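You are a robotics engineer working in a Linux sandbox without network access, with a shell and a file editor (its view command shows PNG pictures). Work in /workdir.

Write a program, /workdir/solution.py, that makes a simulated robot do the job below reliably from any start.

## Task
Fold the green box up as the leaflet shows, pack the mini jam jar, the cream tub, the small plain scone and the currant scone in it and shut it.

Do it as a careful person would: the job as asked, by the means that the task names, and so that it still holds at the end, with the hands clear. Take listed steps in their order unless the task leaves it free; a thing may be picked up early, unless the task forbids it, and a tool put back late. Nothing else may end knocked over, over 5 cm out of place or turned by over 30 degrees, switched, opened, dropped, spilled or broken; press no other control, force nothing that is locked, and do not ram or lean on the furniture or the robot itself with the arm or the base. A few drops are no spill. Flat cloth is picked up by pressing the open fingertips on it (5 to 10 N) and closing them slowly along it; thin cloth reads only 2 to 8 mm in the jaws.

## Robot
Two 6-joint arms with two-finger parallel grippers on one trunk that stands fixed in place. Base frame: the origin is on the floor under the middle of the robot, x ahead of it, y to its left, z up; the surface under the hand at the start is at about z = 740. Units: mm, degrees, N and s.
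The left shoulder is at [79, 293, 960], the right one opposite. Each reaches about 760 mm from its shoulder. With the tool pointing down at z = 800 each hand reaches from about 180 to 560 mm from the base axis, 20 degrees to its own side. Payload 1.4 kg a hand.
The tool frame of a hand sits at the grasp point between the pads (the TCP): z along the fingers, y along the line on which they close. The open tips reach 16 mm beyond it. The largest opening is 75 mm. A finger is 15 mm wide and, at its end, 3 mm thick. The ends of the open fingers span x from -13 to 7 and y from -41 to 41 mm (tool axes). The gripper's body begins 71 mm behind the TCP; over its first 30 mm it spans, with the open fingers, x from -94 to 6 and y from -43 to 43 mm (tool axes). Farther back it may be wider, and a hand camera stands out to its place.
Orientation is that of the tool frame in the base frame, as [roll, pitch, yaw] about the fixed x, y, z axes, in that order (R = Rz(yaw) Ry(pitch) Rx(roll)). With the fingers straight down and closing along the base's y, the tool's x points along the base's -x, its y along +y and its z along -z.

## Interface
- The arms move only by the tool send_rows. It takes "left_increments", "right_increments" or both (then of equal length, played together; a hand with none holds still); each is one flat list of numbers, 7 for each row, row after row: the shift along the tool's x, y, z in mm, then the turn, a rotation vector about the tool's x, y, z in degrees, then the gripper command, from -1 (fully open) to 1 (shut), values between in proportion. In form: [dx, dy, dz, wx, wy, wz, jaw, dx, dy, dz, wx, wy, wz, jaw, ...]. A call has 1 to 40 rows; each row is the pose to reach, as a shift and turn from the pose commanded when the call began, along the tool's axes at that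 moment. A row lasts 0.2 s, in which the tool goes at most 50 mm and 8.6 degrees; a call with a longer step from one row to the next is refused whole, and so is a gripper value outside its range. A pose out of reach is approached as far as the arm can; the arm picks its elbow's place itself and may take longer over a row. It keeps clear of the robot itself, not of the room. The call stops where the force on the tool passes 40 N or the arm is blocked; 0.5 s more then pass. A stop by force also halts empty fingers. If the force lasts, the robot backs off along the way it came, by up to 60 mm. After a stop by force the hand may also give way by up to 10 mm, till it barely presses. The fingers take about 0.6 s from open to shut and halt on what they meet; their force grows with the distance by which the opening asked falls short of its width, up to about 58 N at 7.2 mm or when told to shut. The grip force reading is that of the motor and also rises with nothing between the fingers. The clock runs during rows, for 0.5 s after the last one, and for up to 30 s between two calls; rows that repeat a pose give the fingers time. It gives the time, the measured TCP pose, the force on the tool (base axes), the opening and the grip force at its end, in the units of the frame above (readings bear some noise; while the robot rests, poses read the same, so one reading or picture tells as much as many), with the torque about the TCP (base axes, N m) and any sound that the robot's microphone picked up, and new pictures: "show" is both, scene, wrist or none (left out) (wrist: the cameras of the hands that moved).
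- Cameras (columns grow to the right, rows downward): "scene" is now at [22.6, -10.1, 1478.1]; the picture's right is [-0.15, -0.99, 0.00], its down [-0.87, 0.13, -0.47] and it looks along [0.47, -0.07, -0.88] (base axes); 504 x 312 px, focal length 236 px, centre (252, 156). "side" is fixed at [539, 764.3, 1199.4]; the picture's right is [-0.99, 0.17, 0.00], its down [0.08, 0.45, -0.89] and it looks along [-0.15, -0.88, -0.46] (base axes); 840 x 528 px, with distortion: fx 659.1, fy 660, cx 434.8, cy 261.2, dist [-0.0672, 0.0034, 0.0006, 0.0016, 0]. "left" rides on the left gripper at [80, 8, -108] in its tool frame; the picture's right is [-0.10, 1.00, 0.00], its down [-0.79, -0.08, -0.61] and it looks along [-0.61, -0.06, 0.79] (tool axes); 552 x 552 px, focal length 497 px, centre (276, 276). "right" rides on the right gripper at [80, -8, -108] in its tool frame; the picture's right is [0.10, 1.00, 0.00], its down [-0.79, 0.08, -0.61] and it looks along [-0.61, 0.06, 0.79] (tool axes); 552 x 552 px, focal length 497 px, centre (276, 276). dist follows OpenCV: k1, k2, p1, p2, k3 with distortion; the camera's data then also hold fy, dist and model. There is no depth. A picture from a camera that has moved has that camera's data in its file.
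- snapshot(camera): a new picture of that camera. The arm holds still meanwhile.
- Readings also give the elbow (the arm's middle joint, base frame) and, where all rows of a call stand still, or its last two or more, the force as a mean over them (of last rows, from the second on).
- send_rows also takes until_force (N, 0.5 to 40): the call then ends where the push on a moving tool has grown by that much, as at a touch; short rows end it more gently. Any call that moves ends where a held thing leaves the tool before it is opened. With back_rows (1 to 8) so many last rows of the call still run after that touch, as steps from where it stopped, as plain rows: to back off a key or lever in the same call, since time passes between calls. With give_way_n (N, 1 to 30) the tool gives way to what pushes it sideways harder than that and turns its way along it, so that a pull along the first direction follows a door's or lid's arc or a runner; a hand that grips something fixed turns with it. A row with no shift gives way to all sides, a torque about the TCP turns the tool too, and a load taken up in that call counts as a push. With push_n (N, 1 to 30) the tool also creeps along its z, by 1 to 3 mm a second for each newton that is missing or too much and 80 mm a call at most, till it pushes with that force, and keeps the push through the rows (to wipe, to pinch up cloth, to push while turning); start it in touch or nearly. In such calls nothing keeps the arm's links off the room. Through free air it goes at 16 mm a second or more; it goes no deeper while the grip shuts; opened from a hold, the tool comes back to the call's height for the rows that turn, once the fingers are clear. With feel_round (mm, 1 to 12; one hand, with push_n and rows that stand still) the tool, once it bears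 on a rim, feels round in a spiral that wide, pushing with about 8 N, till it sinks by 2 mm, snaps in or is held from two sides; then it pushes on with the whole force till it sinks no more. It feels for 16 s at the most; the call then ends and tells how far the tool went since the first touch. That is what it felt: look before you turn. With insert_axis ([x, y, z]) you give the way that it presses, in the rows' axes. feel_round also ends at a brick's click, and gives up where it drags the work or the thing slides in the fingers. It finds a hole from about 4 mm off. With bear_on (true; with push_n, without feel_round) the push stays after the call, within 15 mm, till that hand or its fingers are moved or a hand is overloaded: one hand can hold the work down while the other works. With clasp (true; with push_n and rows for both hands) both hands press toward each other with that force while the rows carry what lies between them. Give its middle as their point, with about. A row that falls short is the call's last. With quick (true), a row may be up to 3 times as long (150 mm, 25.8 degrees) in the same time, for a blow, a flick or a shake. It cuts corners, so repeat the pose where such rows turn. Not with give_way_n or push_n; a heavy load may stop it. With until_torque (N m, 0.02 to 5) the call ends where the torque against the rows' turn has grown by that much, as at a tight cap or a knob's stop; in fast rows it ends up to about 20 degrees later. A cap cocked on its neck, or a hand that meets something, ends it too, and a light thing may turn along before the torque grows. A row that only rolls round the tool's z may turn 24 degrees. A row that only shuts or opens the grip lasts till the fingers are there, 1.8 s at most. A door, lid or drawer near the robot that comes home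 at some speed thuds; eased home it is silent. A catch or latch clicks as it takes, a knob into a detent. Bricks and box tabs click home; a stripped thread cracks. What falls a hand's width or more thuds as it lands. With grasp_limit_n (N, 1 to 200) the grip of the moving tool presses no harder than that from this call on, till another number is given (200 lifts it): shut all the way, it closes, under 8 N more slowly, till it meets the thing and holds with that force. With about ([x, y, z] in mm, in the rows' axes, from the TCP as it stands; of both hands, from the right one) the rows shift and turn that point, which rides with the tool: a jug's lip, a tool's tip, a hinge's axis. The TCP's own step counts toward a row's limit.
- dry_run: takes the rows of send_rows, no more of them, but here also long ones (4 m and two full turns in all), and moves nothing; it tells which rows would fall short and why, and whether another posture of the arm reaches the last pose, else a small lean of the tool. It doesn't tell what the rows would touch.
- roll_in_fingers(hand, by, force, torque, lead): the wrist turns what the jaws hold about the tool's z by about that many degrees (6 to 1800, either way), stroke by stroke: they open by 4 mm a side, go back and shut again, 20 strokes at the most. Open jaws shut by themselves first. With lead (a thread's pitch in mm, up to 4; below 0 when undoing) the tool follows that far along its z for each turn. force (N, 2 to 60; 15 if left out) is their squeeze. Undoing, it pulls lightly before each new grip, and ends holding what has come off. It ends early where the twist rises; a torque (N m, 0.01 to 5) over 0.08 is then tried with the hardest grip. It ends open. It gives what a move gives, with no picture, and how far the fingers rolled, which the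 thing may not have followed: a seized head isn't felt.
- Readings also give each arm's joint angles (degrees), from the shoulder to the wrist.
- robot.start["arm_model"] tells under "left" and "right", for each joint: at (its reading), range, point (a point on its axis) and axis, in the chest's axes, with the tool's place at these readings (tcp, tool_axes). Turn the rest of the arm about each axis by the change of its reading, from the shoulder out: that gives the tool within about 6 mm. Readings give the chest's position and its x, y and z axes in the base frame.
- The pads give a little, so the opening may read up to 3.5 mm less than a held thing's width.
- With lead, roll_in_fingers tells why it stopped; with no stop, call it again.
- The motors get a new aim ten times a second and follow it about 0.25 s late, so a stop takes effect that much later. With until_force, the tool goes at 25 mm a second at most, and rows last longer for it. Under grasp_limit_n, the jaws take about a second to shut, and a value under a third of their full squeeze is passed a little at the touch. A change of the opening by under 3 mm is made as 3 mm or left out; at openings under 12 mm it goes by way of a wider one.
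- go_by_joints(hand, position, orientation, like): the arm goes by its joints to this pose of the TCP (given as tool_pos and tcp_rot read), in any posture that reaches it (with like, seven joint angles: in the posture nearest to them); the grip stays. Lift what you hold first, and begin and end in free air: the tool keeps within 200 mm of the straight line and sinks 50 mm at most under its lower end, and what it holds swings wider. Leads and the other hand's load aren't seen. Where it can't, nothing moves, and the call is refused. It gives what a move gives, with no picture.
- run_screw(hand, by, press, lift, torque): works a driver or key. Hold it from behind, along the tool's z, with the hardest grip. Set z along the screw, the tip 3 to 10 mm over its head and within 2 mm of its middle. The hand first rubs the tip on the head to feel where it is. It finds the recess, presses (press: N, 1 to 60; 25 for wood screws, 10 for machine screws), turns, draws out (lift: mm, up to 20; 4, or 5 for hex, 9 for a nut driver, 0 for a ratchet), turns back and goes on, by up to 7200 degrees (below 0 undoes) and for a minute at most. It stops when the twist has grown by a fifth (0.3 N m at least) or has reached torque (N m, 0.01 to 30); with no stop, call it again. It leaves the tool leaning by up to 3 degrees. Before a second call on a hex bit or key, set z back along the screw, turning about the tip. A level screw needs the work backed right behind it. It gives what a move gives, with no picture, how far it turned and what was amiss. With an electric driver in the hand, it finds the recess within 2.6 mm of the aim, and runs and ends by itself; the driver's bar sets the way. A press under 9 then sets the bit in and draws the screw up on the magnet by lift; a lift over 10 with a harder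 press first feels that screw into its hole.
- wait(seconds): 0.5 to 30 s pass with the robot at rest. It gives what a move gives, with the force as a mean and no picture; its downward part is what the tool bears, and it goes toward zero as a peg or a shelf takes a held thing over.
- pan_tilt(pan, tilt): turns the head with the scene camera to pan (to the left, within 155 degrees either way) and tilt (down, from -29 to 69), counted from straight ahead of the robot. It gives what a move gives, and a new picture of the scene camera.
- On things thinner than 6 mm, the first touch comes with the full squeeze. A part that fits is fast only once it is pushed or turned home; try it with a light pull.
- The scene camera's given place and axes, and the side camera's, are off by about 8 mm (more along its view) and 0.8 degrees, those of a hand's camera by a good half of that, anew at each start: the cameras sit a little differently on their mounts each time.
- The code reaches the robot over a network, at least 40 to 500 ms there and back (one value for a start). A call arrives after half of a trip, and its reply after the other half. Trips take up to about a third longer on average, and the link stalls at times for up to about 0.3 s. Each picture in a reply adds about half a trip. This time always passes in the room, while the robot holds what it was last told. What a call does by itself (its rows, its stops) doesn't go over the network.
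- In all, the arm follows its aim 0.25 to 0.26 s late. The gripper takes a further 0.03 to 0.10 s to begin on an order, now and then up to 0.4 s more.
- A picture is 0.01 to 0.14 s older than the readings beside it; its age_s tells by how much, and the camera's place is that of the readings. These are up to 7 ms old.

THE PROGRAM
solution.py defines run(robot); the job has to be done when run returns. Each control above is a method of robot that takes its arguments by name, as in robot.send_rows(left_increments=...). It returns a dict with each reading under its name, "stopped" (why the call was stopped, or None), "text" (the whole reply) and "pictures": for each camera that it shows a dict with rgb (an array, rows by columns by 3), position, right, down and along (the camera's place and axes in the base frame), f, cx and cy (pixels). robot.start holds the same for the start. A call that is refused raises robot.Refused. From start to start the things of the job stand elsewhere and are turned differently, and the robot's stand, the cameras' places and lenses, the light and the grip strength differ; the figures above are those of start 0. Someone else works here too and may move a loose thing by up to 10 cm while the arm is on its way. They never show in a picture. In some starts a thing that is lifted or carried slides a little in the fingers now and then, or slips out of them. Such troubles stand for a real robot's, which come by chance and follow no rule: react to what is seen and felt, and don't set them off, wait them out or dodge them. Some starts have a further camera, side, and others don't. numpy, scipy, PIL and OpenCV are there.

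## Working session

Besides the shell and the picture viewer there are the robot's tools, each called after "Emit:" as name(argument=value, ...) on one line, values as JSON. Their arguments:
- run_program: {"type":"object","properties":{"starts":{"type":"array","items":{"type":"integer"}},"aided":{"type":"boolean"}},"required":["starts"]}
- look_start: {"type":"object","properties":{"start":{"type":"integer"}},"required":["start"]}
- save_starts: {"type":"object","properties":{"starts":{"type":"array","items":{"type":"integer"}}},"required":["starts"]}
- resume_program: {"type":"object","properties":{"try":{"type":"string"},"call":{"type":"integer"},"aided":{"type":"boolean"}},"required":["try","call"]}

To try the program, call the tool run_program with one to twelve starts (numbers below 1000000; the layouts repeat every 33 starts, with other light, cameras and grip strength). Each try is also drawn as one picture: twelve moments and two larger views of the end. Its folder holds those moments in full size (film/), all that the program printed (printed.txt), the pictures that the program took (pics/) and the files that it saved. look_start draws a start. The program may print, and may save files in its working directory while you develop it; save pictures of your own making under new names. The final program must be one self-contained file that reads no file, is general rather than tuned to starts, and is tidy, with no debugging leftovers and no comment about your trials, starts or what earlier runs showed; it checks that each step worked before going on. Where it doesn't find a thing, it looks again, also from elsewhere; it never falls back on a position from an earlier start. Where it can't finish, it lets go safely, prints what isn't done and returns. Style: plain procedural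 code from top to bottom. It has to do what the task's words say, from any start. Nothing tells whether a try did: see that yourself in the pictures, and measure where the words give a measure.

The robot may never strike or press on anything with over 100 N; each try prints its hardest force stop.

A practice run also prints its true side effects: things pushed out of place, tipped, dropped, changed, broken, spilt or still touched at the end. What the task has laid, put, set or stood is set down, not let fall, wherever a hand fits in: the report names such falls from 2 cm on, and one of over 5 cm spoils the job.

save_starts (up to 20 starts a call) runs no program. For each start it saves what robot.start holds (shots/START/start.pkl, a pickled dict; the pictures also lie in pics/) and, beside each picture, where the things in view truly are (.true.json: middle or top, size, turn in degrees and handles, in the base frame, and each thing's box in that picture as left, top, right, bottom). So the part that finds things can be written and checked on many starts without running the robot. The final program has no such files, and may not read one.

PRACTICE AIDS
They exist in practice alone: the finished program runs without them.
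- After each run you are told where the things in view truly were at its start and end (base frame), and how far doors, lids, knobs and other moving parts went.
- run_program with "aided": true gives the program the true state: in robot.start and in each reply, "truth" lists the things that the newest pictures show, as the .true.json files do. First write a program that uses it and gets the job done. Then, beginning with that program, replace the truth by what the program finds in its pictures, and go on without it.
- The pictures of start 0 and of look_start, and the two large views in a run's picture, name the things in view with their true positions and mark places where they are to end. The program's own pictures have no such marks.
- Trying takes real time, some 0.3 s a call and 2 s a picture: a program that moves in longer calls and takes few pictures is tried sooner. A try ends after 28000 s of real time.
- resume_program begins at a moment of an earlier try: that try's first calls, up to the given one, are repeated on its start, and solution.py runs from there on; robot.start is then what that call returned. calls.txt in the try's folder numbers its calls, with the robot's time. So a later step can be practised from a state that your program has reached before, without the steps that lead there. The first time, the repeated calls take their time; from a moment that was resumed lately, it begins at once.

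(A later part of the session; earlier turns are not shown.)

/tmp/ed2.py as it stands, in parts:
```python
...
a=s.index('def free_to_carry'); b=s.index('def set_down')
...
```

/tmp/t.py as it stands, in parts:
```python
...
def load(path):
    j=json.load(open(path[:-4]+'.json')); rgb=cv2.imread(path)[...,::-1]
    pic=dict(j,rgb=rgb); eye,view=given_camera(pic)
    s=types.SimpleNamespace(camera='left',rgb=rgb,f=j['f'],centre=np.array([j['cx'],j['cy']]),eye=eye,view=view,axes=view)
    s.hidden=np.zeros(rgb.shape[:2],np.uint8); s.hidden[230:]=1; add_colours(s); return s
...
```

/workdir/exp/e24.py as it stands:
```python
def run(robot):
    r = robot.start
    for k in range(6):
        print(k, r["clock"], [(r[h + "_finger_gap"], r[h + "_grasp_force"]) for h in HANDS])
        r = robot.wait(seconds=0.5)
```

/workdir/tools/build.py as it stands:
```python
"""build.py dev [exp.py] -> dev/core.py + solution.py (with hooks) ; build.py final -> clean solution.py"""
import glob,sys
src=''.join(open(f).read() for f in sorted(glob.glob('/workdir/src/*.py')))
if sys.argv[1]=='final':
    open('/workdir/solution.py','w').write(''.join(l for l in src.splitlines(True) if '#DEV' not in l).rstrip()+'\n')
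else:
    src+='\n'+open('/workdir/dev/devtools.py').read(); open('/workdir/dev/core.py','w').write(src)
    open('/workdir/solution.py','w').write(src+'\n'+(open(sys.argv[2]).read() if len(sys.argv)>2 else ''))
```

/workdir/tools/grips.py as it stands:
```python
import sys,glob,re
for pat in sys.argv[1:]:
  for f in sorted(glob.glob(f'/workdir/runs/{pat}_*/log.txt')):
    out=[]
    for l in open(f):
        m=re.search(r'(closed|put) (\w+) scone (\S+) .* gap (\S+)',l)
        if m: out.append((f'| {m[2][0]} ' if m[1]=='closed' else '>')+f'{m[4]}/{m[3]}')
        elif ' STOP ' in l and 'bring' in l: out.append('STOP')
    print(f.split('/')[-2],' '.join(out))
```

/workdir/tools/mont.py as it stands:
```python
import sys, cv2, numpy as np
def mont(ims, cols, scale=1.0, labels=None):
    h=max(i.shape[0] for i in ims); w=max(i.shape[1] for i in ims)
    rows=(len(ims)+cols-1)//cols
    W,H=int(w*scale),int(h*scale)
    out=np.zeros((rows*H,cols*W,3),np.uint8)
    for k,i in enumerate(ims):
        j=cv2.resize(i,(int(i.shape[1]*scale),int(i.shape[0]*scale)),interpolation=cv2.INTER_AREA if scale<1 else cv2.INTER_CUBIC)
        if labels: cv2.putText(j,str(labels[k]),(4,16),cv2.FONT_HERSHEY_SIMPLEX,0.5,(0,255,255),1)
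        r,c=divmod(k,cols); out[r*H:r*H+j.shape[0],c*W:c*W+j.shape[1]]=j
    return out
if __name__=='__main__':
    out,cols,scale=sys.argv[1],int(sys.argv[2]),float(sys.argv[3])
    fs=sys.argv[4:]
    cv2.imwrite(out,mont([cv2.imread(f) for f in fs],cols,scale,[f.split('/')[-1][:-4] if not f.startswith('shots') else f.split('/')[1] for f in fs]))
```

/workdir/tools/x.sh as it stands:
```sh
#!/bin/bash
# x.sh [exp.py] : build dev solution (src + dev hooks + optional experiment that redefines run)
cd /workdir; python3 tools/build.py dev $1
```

```bash
cd /workdir && rm -f view/a.png; R=runs/124_start2212/pics; python3 - <<'E'
import cv2,numpy as np
R='/workdir/runs/124_start2212/pics/'
ims=[]
for n in ('457_scene','465_scene','489_scene','508_scene','527_scene','537_scene','555_scene','568_scene'):
    im=cv2.imread(R+n+'.png'); 
    ims.append(cv2.resize(im[60:220,150:350],None,fx=2.4,fy=2.4,interpolation=cv2.INTER_CUBIC))
cv2.imwrite('/workdir/view/a.png',np.vstack([np.hstack(ims[:4]),np.hstack(ims[4:])]))
E
python3 tools/mont.py view/b.png 3 1 $R/452_left.png $R/538_left.png $R/550_right.png $R/556_left.png $R/569_right.png $R/606_right.png; sed -n 255,330p runs/124_start2212/log.txt | cut -c1-220
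```

```text
#493 aligned [-2.2  2.2  0. ] []
#493 CMP  [ -6.  388.8  -0.8] d[-1.   0.8  0.2] Fr=88? Ba=90? lOu=89? lTo=90? lIn=90? lFrEa=90? lBaEa=90? rOu=88? rTo=90? rIn=90? rFrEa=90? rBaEa=90?
#493 filled 1.0
#493 SAVED packed4
#493 SAVED packed
#496 tuck r tip [ 55.2  62.2 216.2] err [ 0.2  0.6 -3.3] F [0.9 0.6 1.2] gap 2.1 
#504 aligned [4.5 1.5 0. ] [('left wing', 97, 96)]
#504 CMP  [ -5.3 388.3  -0.8] d[-0.3  1.3  0.2] Fr=88? Ba=90 lOu=89? lTo=90/82 lIn=90? lFrEa=90? lBaEa=90? lWi=94/91 rOu=88 rTo=90/82 rIn=90/98 rFrEa=90? rBaEa=90
#507 tuck l tip [-54.7  64.1 217. ] err [ 0.3  0.6 -2.5] F [-0.3 -0.1  0.3] gap 2.1 
#516 aligned [-6.  -1.5 -0.5] [('right wing', 97, 96)]
#516 CMP  [ -6.4 386.1  -1.1] d[-1.4  1.1 -0.1] Fr=89? Ba=90 lOu=89 lTo=90/82 lIn=90/97 lFrEa=90? lBaEa=90 lWi=92 rOu=88? rTo=90/82 rIn=90? rFrEa=90? rBaEa=90? rWi=96/92
#522 aligned [ 4.5  1.5 -0.2] [('lid', -2, 3), ('tuck', 40, 39)]
#522 CMP  [ -6.5 385.   -1.4] d[-0.5  1.  -0.4] Fr=89? Ba=90? Li=5? Tu=40? lOu=89 lTo=90/82 lIn=90/97 lFrEa=90 lBaEa=90? lWi=92 rOu=89 rTo=90/82 rIn=90/98 rFrEa=90 rBaEa=90? rWi=96/92
#522 SAVED wings
#535 aligned [-4.5  3.  -0.2] [('lid', 0, 0), ('tuck', 57, 57)]
#535 CMP  [ -6.4 385.1  -1.3] d[-0.4  1.1 -0.3] Fr=89 Ba=90 Tu=55? lOu=89 lTo=90/82 lIn=90/97 lFrEa=90 lBaEa=90 lWi=91 rOu=89? rTo=90? rIn=90? rFrEa=90? rBaEa=90? rWi=96/92
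#535 SAVED tuck
#538 (array([ 0. ,  0.2, -2. ]), array([0., 0., 0.])) r tip [ 36.1  24.7 199. ] err [1.2 5.2 0.2] F [-0.9  3.   1.6] gap 43.8 
#539 (array([ 0. ,  0.2, -2. ]), array([-0.1, -0.4,  0.1])) r tip [ 36.1  19.9 198.2] err [ 1.1  0.4 -0.6] F [-0.4  2.  -0.6] gap 43.8 
#540 (array([ 0. ,  0.7, -2.5]), array([-0.2, -0.5,  0.1])) r tip [ 36.   13.6 191.6] err [1.1 6.1 4. ] F [-1.4  5.   3.8] gap 43.4 
#541 (array([ 0. ,  0.7, -2.5]), array([-0.5, -0.8, -0.3])) r tip [ 35.7   9.7 188.9] err [0.8 2.2 1.4] F [0.  3.  4.3] gap 43.4 
#542 (array([ 0. ,  1.1, -2.7]), array([-0.6, -0.9, -0.5])) r tip [ 35.6   2.5 182.8] err [0.7 4.5 4.1] F [-1.7  3.9  5.5] gap 40.2 
#543 (array([ 0. ,  1.1, -2.7]), array([-0.9, -1.2, -1. ])) r tip [ 35.6  -3.3 177.8] err [ 0.6 -1.3 -0.9] F [ 1.4 -1.1  2.9] gap 40.2 
#544 (array([ 0. ,  1.5, -2.9]), array([-0.9, -1.1, -1. ])) r tip [ 35.7  -9.7 172.1] err [0.7 0.2 2.9] F [0.1 3.1 4.8] gap 40.6 
#545 (array([ 0.,  2., -3.]), array([-1.1, -1. , -1.5])) r tip [ 35.8 -18.3 162.5] err [ 0.8 -1.9  3.2] F [ 1.3 -0.7  6.4] gap 37.4 
#546 (array([ 0.1,  2.3, -3. ]), array([-1.3, -0.6, -2.2])) r tip [ 35.6 -28.7 151.5] err [ 0.5 -5.7 -0. ] F [0.1 0.1 5.1] gap 34.6 
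#547 (array([ 0.1,  2.3, -3. ]), array([-1.4, -0. , -2.5])) r tip [ 36.6 -28.  151.3] err [ 1.5 -5.  -0.2] F [ 1.  -2.8  6. ] gap 34.6 
#548 (array([ 0.1,  2.3, -3. ]), array([-1.6,  0.5, -2.9])) r tip [ 36.1 -27.4 150.4] err [ 1.  -4.4 -1.1] F [ 1.6 -3.3  5.8] gap 34.6 
#549 (array([ 0.1,  2.6, -2.8]), array([-1.6,  0.9, -3. ])) r tip [ 36.9 -32.2 141. ] err [ 1.8 -3.4 -2.1] F [ 1.6 -4.3  5.3] gap 34.6 
#550 (array([ 0.1,  2.9, -2.7]), array([-1.7,  1.1, -2.9])) r tip [ 36.6 -37.1 132.5] err [ 1.6 -3.3 -2. ] F [ 1.5 -2.6  6.3] gap 34.6 
#551 (array([ 0.1,  3.2, -2.5]), array([-1.8,  1.4, -2.7])) r tip [ 33.7 -37.9 122.6] err [-1.2  0.1 -3. ] F [ 1.  -3.4  4.8] gap 37.8 
#552 (array([ 0.1,  3.4, -2.2]), array([-1.5,  1.1, -2.1])) r tip [ 32.  -33.5 119. ] err [-2.9  7.9  2.4] F [ 0.9 -1.3  3.9] gap 37.4 
#553 (array([ 0.1,  3.4, -2.2]), array([-1.4,  0.4, -1.9])) r tip [ 30.7 -34.8 118.3] err [-4.1  6.7  1.7] F [ 3.6 -2.3  3.7] gap 37.4 
#554 (array([ 0.1,  3.4, -2.2]), array([-1.1, -0.3, -1.6])) r tip [ 31.  -34.9 118.2] err [-3.9  6.6  1.6] F [ 0.  -0.1  5. ] gap 37.4 
#555 (array([ 0.1,  3.6, -2. ]), array([-0.8, -1. , -1.3])) r tip [ 31.1 -38.3 112. ] err [-3.8  6.9  4.2] F [-0.6 -0.3  4.9] gap 37.4 
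#556 (array([ 0.1,  3.6, -2. ]), array([-0.7, -1.5, -1.5])) r tip [ 31.1 -39.2 111.4] err [-3.7  6.1  3.7] F [ 1.7 -1.8  3.9] gap 37.4 
#557 (array([ 0.1,  3.6, -2. ]), array([-0.5, -2. , -1.6])) r tip [ 31.1 -41.2 109.9] err [-3.9  4.1  2.2] F [ 0.8 -0.5  4.4] gap 37.4 
#558 (array([ 0.1,  3.8, -1.7]), array([-0.3, -2.3, -1.6])) r tip [ 32.1 -46.2 101.1] err [-2.8  2.1  2.4] F [-2.3 -0.1  4.7] gap 37.4 
#559 (array([ 0.1,  3.9, -1.4]), array([-0.1, -2.4, -1.8])) r tip [ 33.  -50.   90.2] err [-2.   0.4  0.8] F [-3.3 -1.3  4.1] gap 40.9 
#560 (array([ 0.1,  3.9, -1. ]), array([-0. , -2.4, -1.9])) r tip [ 32.9 -53.6  81.4] err [-2.1 -0.2  1.3] F [-0.4 -0.8  4.9] gap 42.0 
#561 (array([ 0.1,  3.9, -0.7]), array([ 0.1, -2.2, -2.1])) r tip [ 33.9 -57.1  71.1] err [-1.1 -1.6  0.6] F [-1.1 -1.4  3.5] gap 45.1 
#561 SAVED entered
#562 over r tip [ 35.3 -15.4  93.1] err [0.3 1.1 0.4] F [ 2.1 -2.6  2.5] gap 51.4 
#563 77.0 r tip [ 35.3 -12.3  88.1] err [0.4 5.8 0.9] F [-1.1  3.   1.4] gap 74.9 
#564 85 r tip [ 35.1 -16.2  76.8] err [0.2 3.9 0.8] F [0.  1.5 3.9] gap 74.9 
#565 90 r tip [ 35.9 -17.8  67.8] err [ 1.   2.6 -1. ] F [ 4.1 -0.9  4.8] gap 74.9 
#566 90 r tip [ 36.1 -18.2  66.8] err [ 1.2  2.2 -2. ] F [-0.7  2.5  8.1] gap 74.9 
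#572 aligned [-4.5 -0.8  0. ] [('lid', 90, 90), ('tuck', 66, 84)]
#572 CMP  [ -6.8 385.   -1. ] d[-0.8  1.   0. ] Fr=89 Ba=90? Li=91 Tu=86/89 lOu=89? lTo=90? lIn=90? lFrEa=90? lBaEa=90? lWi=91? rOu=89 rTo=90/82 rIn=90/98 rFrEa=90 rBaEa=90 rWi=96/91
#573 SAVED shut
```

View /workdir/view/a.png

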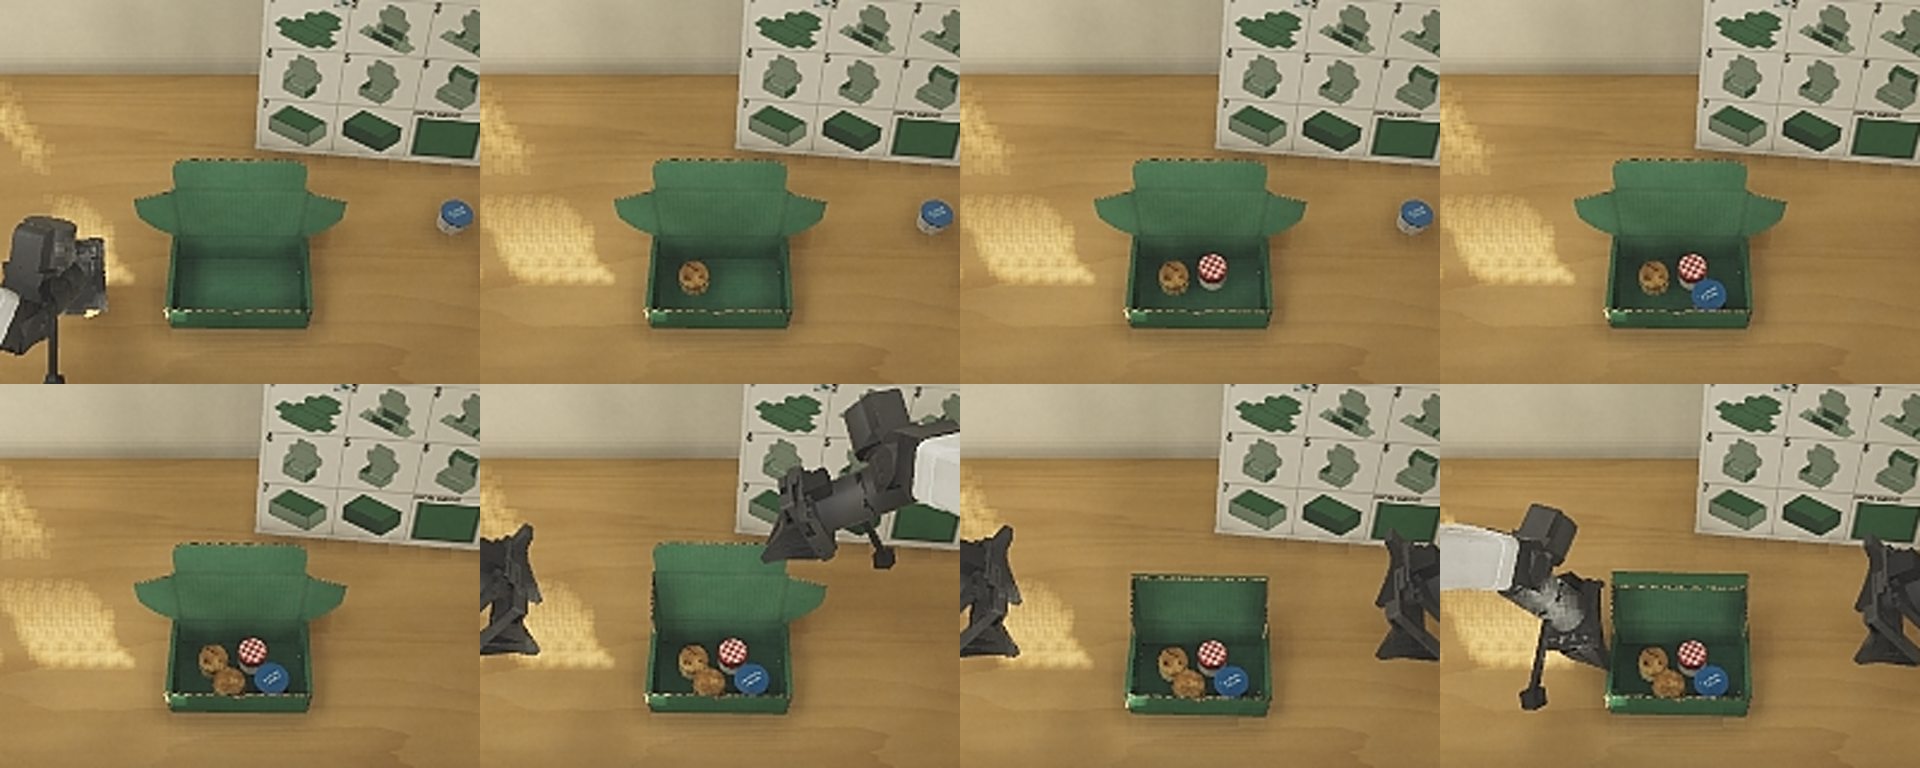

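View /workdir/view/b.png

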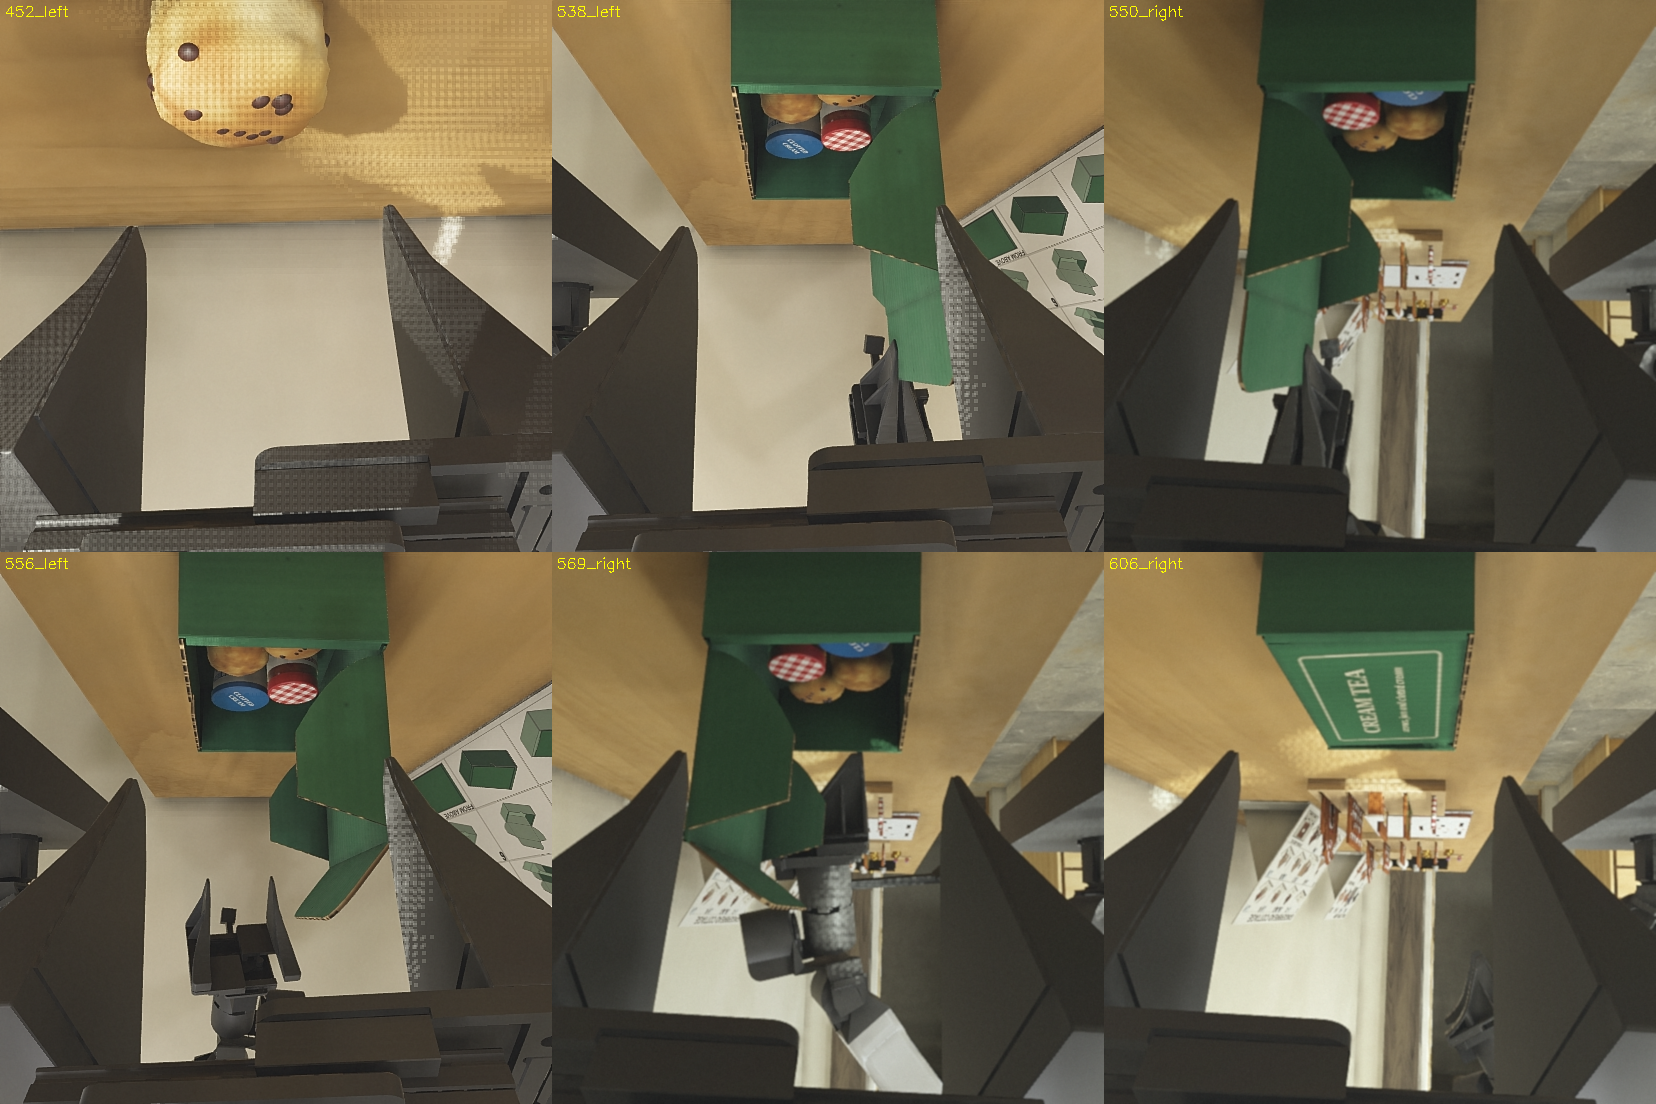

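```bash
cd /workdir && tools/x.sh exp/e24.py
```

```text
(no output)
```

Emit:
resume_program(try="124_start2212", call=431)

```text
start 2212: the program ran to its end; ended at 1026 s after 6 calls; force stops 0; side effects: tea fruit broken; picture: runs/125_start2212/film.png
truly, at the start (base frame, mm): green box middle [499.0, 203.0, 742.0], turned 135.0 degrees; mini jam jar middle [411.0, -196.0, 761.0], turned 112.0 degrees; green box inside top [496.0, 201.0, 743.0], turned 135.0 degrees; cream tub middle [520.0, -319.0, 757.0], turned -59.0 degrees; small plain scone middle [421.0, 407.0, 758.0], turned -68.0 degrees; currant scone middle [651.0, 391.0, 758.0], turned 141.0 degrees; green box tuck flap middle [304.0, 6.0, 742.0], turned to 0.0 degrees (shut 90.0, open 0.0); striped candy cane middle [349.0, 484.0, 786.0], turned -90.0 degrees; gingerbread fence middle [349.0, 568.0, 770.0], turned -90.0 degrees; green box lid middle [367.0, 70.0, 742.0], turned to -0.0 degrees (shut 90.0, open 0.0); pointed fir biscuit middle [399.0, 522.0, 791.0], turned -90.0 degrees; red door biscuit middle [349.0, 651.0, 777.0], turned -90.0 degrees; green box left lid wing middle [450.0, -13.0, 742.0], turned to -0.0 degrees (shut 90.0, open 0.0); green box right lid wing middle [283.0, 151.0, 742.0], turned to -0.0 degrees (shut 90.0, open 0.0); flat-topped fir biscuit middle [399.0, 618.0, 785.0], turned -90.0 degrees; gingerbread chimney middle [449.0, 487.0, 784.0], turned -90.0 degrees
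truly, at the end (base frame, mm): green box middle [388.0, 5.0, 741.0], turned -91.0 degrees; mini jam jar middle [410.0, -418.0, 761.0], turned 77.0 degrees; green box inside top [392.0, 5.0, 743.0], turned -91.0 degrees; cream tub middle [519.0, -357.0, 757.0], turned -65.0 degrees; small plain scone middle [503.0, -464.0, 758.0], turned 158.0 degrees; currant scone middle [403.0, 46.0, 761.0], turned 133.0 degrees; striped candy cane middle [349.0, 484.0, 786.0], turned -90.0 degrees; pointed fir biscuit middle [399.0, 522.0, 791.0], turned -90.0 degrees; gingerbread chimney middle [449.0, 487.0, 784.0], turned -90.0 degrees; gingerbread fence middle [349.0, 568.0, 770.0], turned -90.0 degrees; flat-topped fir biscuit middle [399.0, 618.0, 785.0], turned -90.0 degrees; red door biscuit middle [349.0, 651.0, 777.0], turned -90.0 degrees; gingerbread side wall middle [449.0, 601.0, 784.0], turned -90.0 degrees; gingerbread roof panel middle [499.0, 570.0, 798.0], turned -90.0 degrees; slotted biscuit stand middle [449.0, 570.0, 751.0], turned -90.0 degrees; green box left lid wing middle [452.0, 121.0, 868.0], turned to 0.2 degrees (shut 90.0, open 0.0)
truly, parts that move: green box tuck flap turns from 90 (shut) to 0 (open) degrees: 0 at the start, 0 to 0.3 on the way, 0.1 at the end; green box lid turns from 90 (shut) to 0 (open) degrees: -0 at the start, -0.3 to 0.2 on the way, -0.2 at the end; green box left lid wing turns from 90 (shut) to 0 (open) degrees: -0 at the start, -0 to 0.3 on the way, 0.2 at the end; green box right lid wing turns from 90 (shut) to 0 (open) degrees: -0 at the start, -0 to 0.4 on the way, 0.2 at the end; green box back wall turns from 90 (shut) to 0 (open) degrees: 0 at the start, -0.1 to 90.7 on the way, 89.7 at the end; green box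 right inner wall turns from 90 (shut) to 0 (open) degrees: -0 at the start, -0.1 to 109.6 on the way, 97.7 at the end; green box right wall top turns from 90 (shut) to 0 (open) degrees: -0 at the start, -0 to 98.4 on the way, 81.6 at the end; green box right outer wall turns from 90 (shut) to 0 (open) degrees: 0 at the start, 0 to 90.4 on the way, 89.6 at the end
0 1018.0 [(73.8, 0.1), (74.5, 0.2)]
1 1019.4 [(73.8, 0.0), (74.5, 0.1)]
2 1020.7 [(73.8, 0.1), (74.5, 0.1)]
3 1022.0 [(73.8, 0.2), (74.5, 0.0)]
4 1023.2 [(73.8, 0.0), (74.5, 0.0)]
5 1024.5 [(73.8, 0.1), (74.5, 0.1)]
```

```bash
cd /workdir && sed -n 412,432p runs/124_start2212/calls.txt | cut -c1-200; sed -n 200,214p runs/124_start2212/log.txt | cut -c1-250; grep -n "second scone" runs/124_start2212/log.txt | sed -e 's/.*\(#[0-9]*\) .*second scone/\1/' | cut -c1-80 | head -40; grep -n "^#4[12][0-9]" runs/124_start2212/moves.txt | cut -c1-200
```

```text
412 974.9 s send_rows
413 975.2 s snapshot
414 975.8 s snapshot
415 981.6 s send_rows
416 981.9 s snapshot
417 984.7 s send_rows
418 985.0 s snapshot
419 986.8 s send_rows
420 990.6 s send_rows
421 992.0 s send_rows
422 996.7 s send_rows
423 997.0 s snapshot
424 1001.4 s send_rows
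425 1003.8 s send_rows
426 1005.4 s send_rows
427 1008.9 s send_rows
428 1010.9 s send_rows
429 1015.2 s send_rows
430 1017.7 s send_rows
431 1018.0 s snapshot
432 1018.6 s snapshot
#411 SAVED folded
#413 aligned [1.5 2.2 0. ] []
#413 CMP  [ -6.2 388.6  -0.9] d[-1.2  0.6  0.1] Fr=88? Ba=90? lOu=90? lTo=90? lIn=90? lFrEa=90? lBaEa=90? rOu=89? rTo=90? rIn=90? rFrEa=90? rBaEa=90?
#414 spotted {'jar': array([415., 408.]), 'tub': array([356., 517.]), 'first scone': array([466., 508.]), 'second scone': array([-394.,  664.])} []
#414 grasp second scone 4.5 left 9 44
#416 close second scone [array([ 0.6, -2.4])] [array([-393.5,  662. ])]
#418 there second scone 0.37 0.38
#420 closed second scone 2.9 l tip [-391.8  271.3   11.5] err [ 0.5 -1.1 -0.5] F [-0.4 -0.1  0.4] gap 43.0 
#421 carry 40 0 337 1.0
#423 aligned [0.8 3.  0. ] []
#423 CMP  [ -6.2 388.6  -0.9] d[-1.2  0.6  0.1] Fr=88 Ba=90 lOu=90 lTo=90/82 lIn=90/97 lFrEa=90 lBaEa=90 rOu=88? rTo=90? rIn=90? rFrEa=90? rBaEa=90?
#426 put second scone 1.7 l tip [-41.   28.2  16.2] err [ 1.  -0.9  1.2] F [-1.3 -1.   2.8] gap 43.0 
#431 aligned [-2.2  3.  -0.5] []
#431 CMP  [ -6.2 388.7  -0.9] d[-1.2  0.7  0.1] Fr=88? Ba=90? lOu=90? lTo=90? lIn=90? lFrEa=90? lBaEa=90? rOu=88? rTo=90? rIn=90? rFrEa=90? rBaEa=90?
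#431 filled 1.0
#30': array([-396.,  665.])} []
#31': array([-397.,  666.])} []
#33': array([-397.,  666.])} []
#47': array([-396.,  667.])} []
#62': array([-396.,  666.])} []
#76': array([-396.,  666.])} []
#94': array([-396.,  666.])} []
#106': array([-396.,  665.])} []
#113': array([-396.,  665.])} []
#120': array([-396.,  665.])} []
#127': array([-396.,  665.])} []
#134': array([-395.,  665.])} []
#141': array([-395.,  665.])} []
#153': array([-395.,  664.])} []
#160': array([-395.,  664.])} []
#167': array([-395.,  664.])} []
#174': array([-394.,  664.])} []
#181': array([-395.,  664.])} []
#188': array([-395.,  664.])} []
#222': array([-394.,  665.])} []
#414': array([-394.,  664.])} []
#414 4.5 left 9 44
#416 [array([ 0.6, -2.4])] [array([-393.5,  662. ])]
#418 0.37 0.38
#420 2.9 l tip [-391.8  271.3   11.5] err [ 0.5 -1.1 -0.5] F [-0.4 -0.1  0.4] ga
#426 1.7 l tip [-41.   28.2  16.2] err [ 1.  -0.9  1.2] F [-1.3 -1.   2.8] gap 4
```

Emit:
resume_program(try="124_start2212", call=413)

```text
start 2212: the program ran to its end; ended at 983 s after 6 calls; force stops 0; side effects: none; picture: runs/126_start2212/film.png
truly, at the start (base frame, mm): green box middle [499.0, 203.0, 742.0], turned 135.0 degrees; mini jam jar middle [411.0, -196.0, 761.0], turned 112.0 degrees; green box inside top [496.0, 201.0, 743.0], turned 135.0 degrees; cream tub middle [520.0, -319.0, 757.0], turned -59.0 degrees; small plain scone middle [421.0, 407.0, 758.0], turned -68.0 degrees; currant scone middle [651.0, 391.0, 758.0], turned 141.0 degrees; green box tuck flap middle [304.0, 6.0, 742.0], turned to 0.0 degrees (shut 90.0, open 0.0); striped candy cane middle [349.0, 484.0, 786.0], turned -90.0 degrees; gingerbread fence middle [349.0, 568.0, 770.0],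 turned -90.0 degrees; green box lid middle [367.0, 70.0, 742.0], turned to -0.0 degrees (shut 90.0, open 0.0); pointed fir biscuit middle [399.0, 522.0, 791.0], turned -90.0 degrees; red door biscuit middle [349.0, 651.0, 777.0], turned -90.0 degrees; green box left lid wing middle [450.0, -13.0, 742.0], turned to -0.0 degrees (shut 90.0, open 0.0); green box right lid wing middle [283.0, 151.0, 742.0], turned to -0.0 degrees (shut 90.0, open 0.0); flat-topped fir biscuit middle [399.0, 618.0, 785.0], turned -90.0 degrees; gingerbread chimney middle [449.0, 487.0, 784.0], turned -90.0 degrees
truly, at the end (base frame, mm): green box middle [388.0, 5.0, 741.0], turned -91.0 degrees; mini jam jar middle [410.0, -418.0, 761.0], turned 77.0 degrees; green box inside top [392.0, 5.0, 743.0], turned -91.0 degrees; cream tub middle [519.0, -357.0, 757.0], turned -65.0 degrees; small plain scone middle [503.0, -464.0, 758.0], turned 158.0 degrees; currant scone middle [651.0, 391.0, 758.0], turned 141.0 degrees; striped candy cane middle [349.0, 484.0, 786.0], turned -90.0 degrees; pointed fir biscuit middle [399.0, 522.0, 791.0], turned -90.0 degrees; gingerbread chimney middle [449.0, 487.0, 784.0], turned -90.0 degrees; gingerbread fence middle [349.0, 568.0, 770.0], turned -90.0 degrees; flat-topped fir biscuit middle [399.0, 618.0, 785.0], turned -90.0 degrees; red door biscuit middle [349.0, 651.0, 777.0], turned -90.0 degrees; gingerbread side wall middle [449.0, 601.0, 784.0], turned -90.0 degrees; gingerbread roof panel middle [499.0, 570.0, 798.0], turned -90.0 degrees; slotted biscuit stand middle [449.0, 570.0, 751.0], turned -90.0 degrees; green box left lid wing middle [452.0, 121.0, 868.0], turned to 0.2 degrees (shut 90.0, open 0.0)
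truly, parts that move: green box tuck flap turns from 90 (shut) to 0 (open) degrees: 0 at the start, 0 to 0.3 on the way, 0.2 at the end; green box lid turns from 90 (shut) to 0 (open) degrees: -0 at the start, -0.3 to 0.2 on the way, -0.2 at the end; green box left lid wing turns from 90 (shut) to 0 (open) degrees: -0 at the start, -0 to 0.3 on the way, 0.2 at the end; green box right lid wing turns from 90 (shut) to 0 (open) degrees: -0 at the start, -0 to 0.4 on the way, 0.2 at the end; green box back wall turns from 90 (shut) to 0 (open) degrees: 0 at the start, -0.1 to 90.7 on the way, 89.7 at the end; green box right inner wall turns from 90 (shut) to 0 (open) degrees: -0 at the start, -0.1 to 109.6 on the way, 97.7 at the end; green box right wall top turns from 90 (shut) to 0 (open) degrees: -0 at the start, -0 to 98.4 on the way, 81.6 at the end; green box right outer wall turns from 90 (shut) to 0 (open) degrees: 0 at the start, 0 to 90.4 on the way, 89.6 at the end
0 975.2 [(74.5, 0.1), (74.5, 0.2)]
1 976.6 [(74.5, 0.1), (74.5, 0.0)]
2 977.9 [(74.5, 0.1), (74.5, 0.0)]
3 979.1 [(74.5, 0.2), (74.5, 0.0)]
4 980.4 [(74.5, 0.0), (74.5, 0.0)]
5 981.7 [(74.5, 0.1), (74.5, 0.1)]
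```

```bash
cd /workdir && cat exp/e23.py; cat dev/hooks.py 2>/dev/null | head -150; ls dev
```

```text
def run(robot):
    restore(robot, '/workdir/runs/117_start689/lock_sides.pkl')
    for h in HANDS: take_stock(h)
    for h in HANDS: S.arm[h].goal[6] = 75
    move('left', changed(here('left'), z=200))
    for h in HANDS: jump(h, rest_pose(h))
    S.things['first scone'] = np.array([-519., 638])
    global spot_things
    plain = spot_things
    def spot_things(shot, kind, places, least, likely=(), shyness=0.8):
        fit, clutter = thing_scores(shot, kind, places)
        for p in plain(shot, kind, places, 0.1, likely, 0.3):
            k = np.linalg.norm(places - p, axis=2) < 6
            log('CAND', shot.camera, p, round(fit[k].max(), 2), round(clutter[k].mean(), 2))
        return plain(shot, kind, places, least, likely, shyness)
    find_things(['first scone'])
    log('RES', S.things)
    for leans in (BACK_LEANS, FRONT_LEANS, (5, 14, 32, 42)): log('BEST', best_grasp('first scone', S.things['first scone'], HANDS, leans))
__pycache__
bench.py
body.py
core.py
data.py
devtools.py
fake.py
half.txt
kin.py
layouts.pkl
leaf.pkl
lib0.py
lib1.py
lights.py
looks.pkl
maps.pkl
maps.py
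mk_layouts.py
mk_leaf.py
mk_looks.py
mk_maps.py
overlay.py
r_study.py
showmap.py
sim.py
study_base.pkl
study_wb.pkl
study_wb2.pkl
t_find.py
t_green.py
t_seat.py
t_second.py
t_second2.py
t_side.py
t_sites.py
t_sites2.py
t_study.py
t_tight.py
t_tips.py
vis0.py
world.py
```

```bash
cd /workdir && cat dev/devtools.py; python3 tools/grips.py 124 | head -70; python3 - <<'E'
import json,glob
f=glob.glob('/workdir/shots/0/*scene*.true.json')+glob.glob('/workdir/shots/0/pics/*scene*.true.json')
d=json.load(open(f[0]))
for t in d if isinstance(d,list) else d.get('things',d):
    if 'scone' in str(t): print(t)
E
```

```text
# development hooks, appended to the build
import pickle, os
np.set_printoptions(suppress=True, linewidth=220, precision=1)
LOG = open('log.txt', 'a') if 'runs' in os.getcwd() else None
TRUTH = {}
SHOW = [False]
PEEK = [False]
def log(*a): print(f'#{getattr(S, "calls", 0)}', *a, file=LOG, flush=True)
def note_truth(r):
    extra = [k for k in r if not k.startswith(('left', 'right', 'chest', 'head')) and k not in ('clock', 'stopped', 'text', 'pictures', 'truth', 'taken', 'arm_model', 'stops so far')]
    if extra: log('EXTRA', {k: r[k] for k in extra})
    for l in r.get('text', '').split('\n'):
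        if any(w in l for w in ('sound', 'click', 'thud', 'heard', 'microphone')): log('TEXT', l[:200])
    if r.get('truth') and r.get('pictures'):
        TRUTH.clear(); TRUTH.update({t['name']: t for t in r['truth']})
def short(n): return ''.join(w[0] if w in ('left', 'right') else w[:2].capitalize() for w in n.replace(' wall', '').replace('lid wing', 'wing').replace(' flap', '').split())
def truth(tag=''):
    b = TRUTH.get('green box')
    log(tag, 'TRUTH', ' '.join(f"{short(n[10:])}={t['now']:.0f}" for n, t in sorted(TRUTH.items()) if 'now' in t and abs(t['now']) > 0.7), b and (-b['centre'][1], b['centre'][0], b['centre'][2], b['yaw'] + 90, b['tilt']))
def estimate(tag=''):
    log(tag, 'EST', ' '.join(f"{short(n)}={crease(n):.0f}" for n in sorted(CREASE) if abs(crease(n)) > 0.7), S.x[BOX])
def state(h, tag=''):
    log(tag, h[0], 'tip', to_box(tip(h)), 'err', tip(h) - here(h)[:3], 'F', TABLE_AXES @ S.reply[h + '_force'], 'gap', S.reply[h + '_finger_gap'], S.reply.get('sound', ''))
def show_fit(shot, pixels, met, change, prior):
    if not SHOW[0]: return
    log('fit', shot.camera, f'{met.sum()}/{len(met)}', change[:9])
    im = shot.rgb[..., ::-1].copy(); im[shot.hidden > 0] //= 2
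    for p, m in zip(pixels, met): cv2.circle(im, (int(p[0]), int(p[1])), 1, (0, 255, 255) if m else (0, 0, 255), -1)
    os.makedirs('fit', exist_ok=True); cv2.imwrite(f'fit/{S.calls:03d}_{shot.camera}.jpg', im)
def save(name):
    pickle.dump({k: v for k, v in S.__dict__.items() if k not in ('robot', 'reply')}, open(name + '.pkl', 'wb')); log('SAVED', name)
def restore(robot, path):
    S.packed, S.held, S.heard = [], None, ""
    S.__dict__.update(pickle.load(open(path, 'rb'))); S.robot, S.reply = robot, robot.start
    if len(S.x) < SIZE: S.x = np.insert(S.x, 73, 0); S.cov = np.insert(np.insert(S.cov, 73, 0, 0), 73, 0, 1)
    for a in S.arm.values(): a.goal = np.r_[a.goal, np.zeros(12 - len(a.goal))]
def fold_state(**angles):
    x = S.x.copy()
    for k, v in angles.items():
        for n in CREASE:
            if n == k.replace('_', ' ') or n.endswith(' ' + k.replace('_', ' ')) and k not in ('front', 'back'): x[CREASE[n]] = v
    return x
_G = np.array([(a, b, 0) for a in np.arange(-240, 241, 5.) for b in np.arange(-127, 310, 5.)]); _K = panel_at(_G); _G, _K = np.r_[_G[_K >= 0], EDGE_POINT], np.r_[_K[_K >= 0], EDGE_PANEL]
def panel_cloud(x):
    R, t = panel_frames(x); return np.einsum('nij,nj->ni', R[_K], _G) + t[_K]
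def spheres_at(h, p):
    j, m = joints_for(h, p); return body_spheres(h, j, p[6]), m
def clear_panels(sp, x, skip=(), ignore=0, at=None):
    P = panel_cloud(x); k = np.array([not any(NAMES[i] == s for s in skip) for i in range(len(NAMES))])[_K]
    if ignore: sp = sp[np.linalg.norm(sp[:, :3] - at, axis=1) > ignore]
    d = np.linalg.norm(sp[:, None, :3] - P[k][None], axis=2) - sp[:, 3:] - 1.5; i = np.unravel_index(d.argmin(), d.shape)
    return round(d[i]), NAMES[_K[k][i[1]]]
def clear_arms(a, b): return round((np.linalg.norm(a[:, None, :3] - b[None, :, :3], axis=2) - a[:, None, 3] - b[None, :, 3]).min())
def offline(box=(0, 390, 0)):
    import types
    set_up(types.SimpleNamespace(start=pickle.load(open('/workdir/shots/2/start.pkl', 'rb')))); S.x[BOX] = box
def peek(tag='', cam='side'):
    seen = {}
    for c in cam.split('+'): call('snapshot', camera=c); seen.update(TRUTH)
    TRUTH.update(seen); truth(tag)

def note_move(plans):
    if LOG is None: return
    with open('moves.txt', 'a') as f:
        for h in plans:
            a = S.arm[h]; c = solve_joints(h, *a.command, a.joints)[0]
            print(SIDE[h], *np.r_[a.goal, a.joints, c, read_joints(h), a.way, S.reply[h + '_force']].round(3), file=f)
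from scipy.spatial import ConvexHull
def _hull(v): return ConvexHull(np.array(v, float)).equations
def _box(x, y, z): return _hull([(a, b, c) for a in x for b in y for c in z])
_FINGER = {'tip': _hull([(x, y, z) for z, xs, t in ((16, (-4, 7.5), 2.5), (-8, (-26, 7.5), 6.5)) for x in xs for y in (0, t)]),
           'finger': _hull([(x, y, z) for z, xs, t in ((-8, (-26, 7.5), 6.5), (-29, (-45, 7.5), 15)) for x in xs for y in (0, t)]),
           'root': _hull([(x, y, z) for z, xs, t in ((-29, (-45, 7.5), 15), (-50, (-93, 7.5), 23), (-66, (-93, 7.5), 23)) for x in xs for y in (0, t)])}
_BODY = {'plate': _box((-94, 7), (-43, 43), (-80, -66)), 'motor': _box((-70, -12), (-29, 29), (-200, -80)), 'strut': _box((-12, 75), (-12, 12), (-120, -104)), 'camera': _box((70, 104), (-24, 24), (-127, -88))}
def grip_clear(p, x, skip=(), parts=None):
    "least distances of the gripper's parts to panels and table: list of (distance, part, panel)"
    place, axes = tool_pose(p); keep = ~np.isin(_K, [NAMES.index(s) for s in skip]); L = (panel_cloud(x)[keep] - place) @ axes; K = _K[keep]; out = []
    F = np.c_[L[:, 0], abs(L[:, 1]) - p[6] / 2, L[:, 2]]
    for group, Q in ((_FINGER, F), (_BODY, L)):
        for name, eq in group.items():
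            d = (Q @ eq[:, :3].T + eq[:, 3]).max(1) - 1.5
            for k in np.unique(K[d < 30]): out.append((round(d[K == k].min()), name, short(NAMES[k])))
    for name, v in (('root', [(-93, s * (p[6] / 2 + 23), -50) for s in (-1, 1)]), ('plate', [(a, b, -66) for a in (-94, 7) for b in (-43, 43)]), ('camera', [(a, b, c) for a in (70, 104) for b in (-24, 24) for c in (-127, -88)])):
        out.append((round((place + np.array(v) @ axes.T)[:, 2].min()), name, 'table'))
    return sorted(out)
def platform_clear(sp):
    sp = sp[:-7]; d = np.c_[np.maximum(sp[:, 1] - np.where(sp[:, 2] > 60, 160, 140), 0), np.maximum(sp[:, 2] - 125, 0)]
    return round((np.linalg.norm(d, axis=1) - sp[:, 3]).min())
def report(h, p, x, tag='', other=None, under=6):
    sp, m = spheres_at(h, p); seen = {}
    for d, part, panel in grip_clear(p, x):
        if d < under: seen.setdefault((part, panel), d)
    print(tag, f'j{m:.0f} pl{platform_clear(sp)}', '' if other is None else f'arm{clear_arms(sp, other)}', ' '.join(f'{a}/{b}:{d}' for (a, b), d in seen.items()))

def cheat(h=None, off=(0, 0)):
    "set the estimate from the truth"
    peek('cheat', 'side+scene'); b = TRUTH['green box']; rock = b['tilt']
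    S.x[BOX] = (-b['centre'][1] + off[0], b['centre'][0] - 61.5 * (1 - cos(rock)) + off[1], b['yaw'] + 90); S.x[CREASE['floor']] = rock
    for n, t in TRUTH.items():
        k = n[10:].replace(' wall top', ' top').replace(' wall', '').replace('lid wing', 'wing').replace(' flap', '').replace('lid tuck', 'tuck')
        if 'now' in t and k in CREASE: S.x[CREASE[k]] = t['now']
        elif 'now' in t: log('UNKNOWN', n)

def true_name(n): return n[10:].replace(' wall top', ' top').replace(' wall', '').replace('lid wing', 'wing').replace(' flap', '').replace('lid tuck', 'tuck')
def compare(tag=''):
    "estimate against the truth of the newest picture"
    b = TRUTH.get('green box'); out = []; T = {true_name(n): t['now'] for n, t in TRUTH.items() if 'now' in t and n.startswith('green box')}
    if b: T['floor'] = b['tilt']; out.append(f"d{S.x[BOX] - (-b['centre'][1], b['centre'][0] - 61.5 * (1 - cos(b['tilt'])), b['yaw'] + 90)}")
    out += [f"{short(n)}={crease(n):.0f}" + (f"/{T[n]:.0f}" if n in T and abs(T[n] - crease(n)) > 1.5 else '' if n in T else '?') for n in NAMES if abs(crease(n)) > 1.5 or abs(T.get(n, 0)) > 1.5]
    log('CMP', tag, S.x[BOX], *out)
_KEPT = {}
def keep_truth(merge=False):
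    if merge: TRUTH.update({k: v for k, v in _KEPT.items() if k not in TRUTH})
    _KEPT.clear(); _KEPT.update(TRUTH)
def peek(tag='', cam='scene'):
    if 'truth' not in S.robot.start or not PEEK[0]: return
    seen = {}
    for c in cam.split('+'): call('snapshot', camera=c); seen.update(TRUTH)
    TRUTH.update(seen); truth(tag)

def note_room(h, p):
    sp = spheres_at(h, p)[0]; a = platform_clear(sp); b = clear_arms(sp, spheres_at(OTHER[h], S.arm[OTHER[h]].goal)[0])
    if a < 12 or b < 10: log('TIGHT', h, 'platform', a, 'arms', b, p[:7])

def note_failure():
    import traceback
    log('FAILED', traceback.format_exc().splitlines()[-1], [f'{f.name}:{f.lineno}' for f in traceback.extract_tb(__import__('sys').exc_info()[2])]); save('failed')
_BEND = {}
def note_bend(h, p, miss):
    b = np.linalg.norm(miss[3:6]) / 0.3
    if b > 3 and b > _BEND.get(S.calls, 0) + 4: _BEND[S.calls] = b; log('BEND', h, round(b), p[:6])
def where():
    import traceback
    return '/'.join([f.name for f in traceback.extract_stack() if f.name not in ('where', 'move', 'move_both', 'note_study', 'study', 'inspect', 'glance')][-2:])

def truth_now():
    b = TRUTH.get('green box'); T = {true_name(n): t['now'] for n, t in TRUTH.items() if 'now' in t and n.startswith('green box')}
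    if b: T['floor'] = b['tilt']; T['BOX'] = (-b['centre'][1], b['centre'][0] - 61.5 * (1 - cos(b['tilt'])), b['yaw'] + 90)
    return T
def note_study(shots, scans):
    if LOG is None: return
    os.makedirs('study', exist_ok=True)
    light = [dict(camera=s.camera, png=cv2.imencode('.png', s.rgb)[1], hidden=cv2.imencode('.png', s.hidden)[1], f=s.f, centre=s.centre, given=s.given, joints=s.joints) for s in shots]
    pickle.dump(dict(x=S.x, cov=S.cov, arm=S.arm, shots=light, scans=scans, truth=truth_now(), where=where(), packed=S.packed), open(f'study/{S.calls:03d}.pkl', 'wb'))
def load_study(path):
    global robot_mask
    d = pickle.load(open(path, 'rb')); S.x, S.cov, S.arm, S.packed = d['x'], d['cov'], d['arm'], d['packed']; shots = []
    for l in d['shots']:
        shot = SimpleNamespace(camera=l['camera'], rgb=cv2.imdecode(l['png'], -1), hidden=cv2.imdecode(l['hidden'], -1), f=l['f'], centre=l['centre'], given=l['given'], joints=l['joints'])
        aim_camera(shot); add_colours(shot); shots.append(shot)
    return d, shots
124_start2205 | s 42.0/3.3 >42.0/3.3 | f 42.0/2.6 >42.0/3.1
124_start2206 | f 42.0/3.0 >42.0/3.2 | f 42.1/3.4 STOP >41.3/4.3 | s 42.8/2.3 >42.8/2.4
124_start2207 | f 42.0/3.0 >42.0/2.5 | s 42.0/2.7 >41.8/3.1 | s 41.8/2.9 >41.8/2.4 | f 43.5/2.1 >43.5/1.9
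124_start2208 | f 42.0/2.8 >42.0/3.5 | f 42.1/2.7 >42.1/2.7 | s 40.3/4.5 >40.3/4.8
124_start2209 | f 41.8/3.3 >41.8/2.6 | s 42.9/2.8 >42.9/1.9 | f 41.8/2.6 >41.8/2.1 | s 41.8/3.7 >41.8/2.8
124_start2210 | f 43.5/2.3 >43.5/2.1 | s 42.0/2.6 >42.0/2.8 | f 42.0/3.1 >42.0/3.0 | s 41.7/2.5 >41.7/2.4
124_start2211 | f 41.9/3.0 >41.9/3.0 | s 41.9/3.9 STOP >32.7/0.1 | s 41.5/3.2 STOP >41.5/3.0 | f 41.9/2.7 >41.7/2.8 | s 41.5/2.9 >41.5/2.7
124_start2212 | f 42.0/3.2 >41.6/2.7 | f 41.3/3.1 >41.3/4.2 STOP STOP STOP STOP STOP | s 43.0/2.9 >43.0/1.7 | f 42.0/2.7 >42.0/2.7
124_start2213 | f 41.9/2.8 >41.9/3.4 | s 42.0/3.1 >41.9/2.9 | f 43.4/2.7 >43.4/2.6
124_start2214 | f 43.5/2.5 >43.5/2.1 | s 41.3/3.0 >41.3/3.4
124_start2215 | s 42.4/3.3 >42.0/3.3 | s 42.0/3.2 >42.0/2.9 | f 42.0/3.0 >42.0/3.7
124_start664 | s 42.1/3.4 >42.1/2.9 | s 42.1/2.7 >42.1/3.2 | f 41.8/3.1 >41.8/3.2
{'name': 'small plain scone', 'centre': [455.0, 258.0, 758.0], 'size': [49.0, 49.0, 36.0], 'yaw': 121.0, 'tilt': 0, 'foot_top_z': [740.0, 776.0], 'box': [149, 147, 166, 163]}
{'name': 'currant scone', 'centre': [578.0, 277.0, 758.0], 'size': [49.0, 49.0, 36.0], 'yaw': 146.0, 'tilt': 0, 'foot_top_z': [740.0, 776.0], 'box': [148, 128, 161, 134]}
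```

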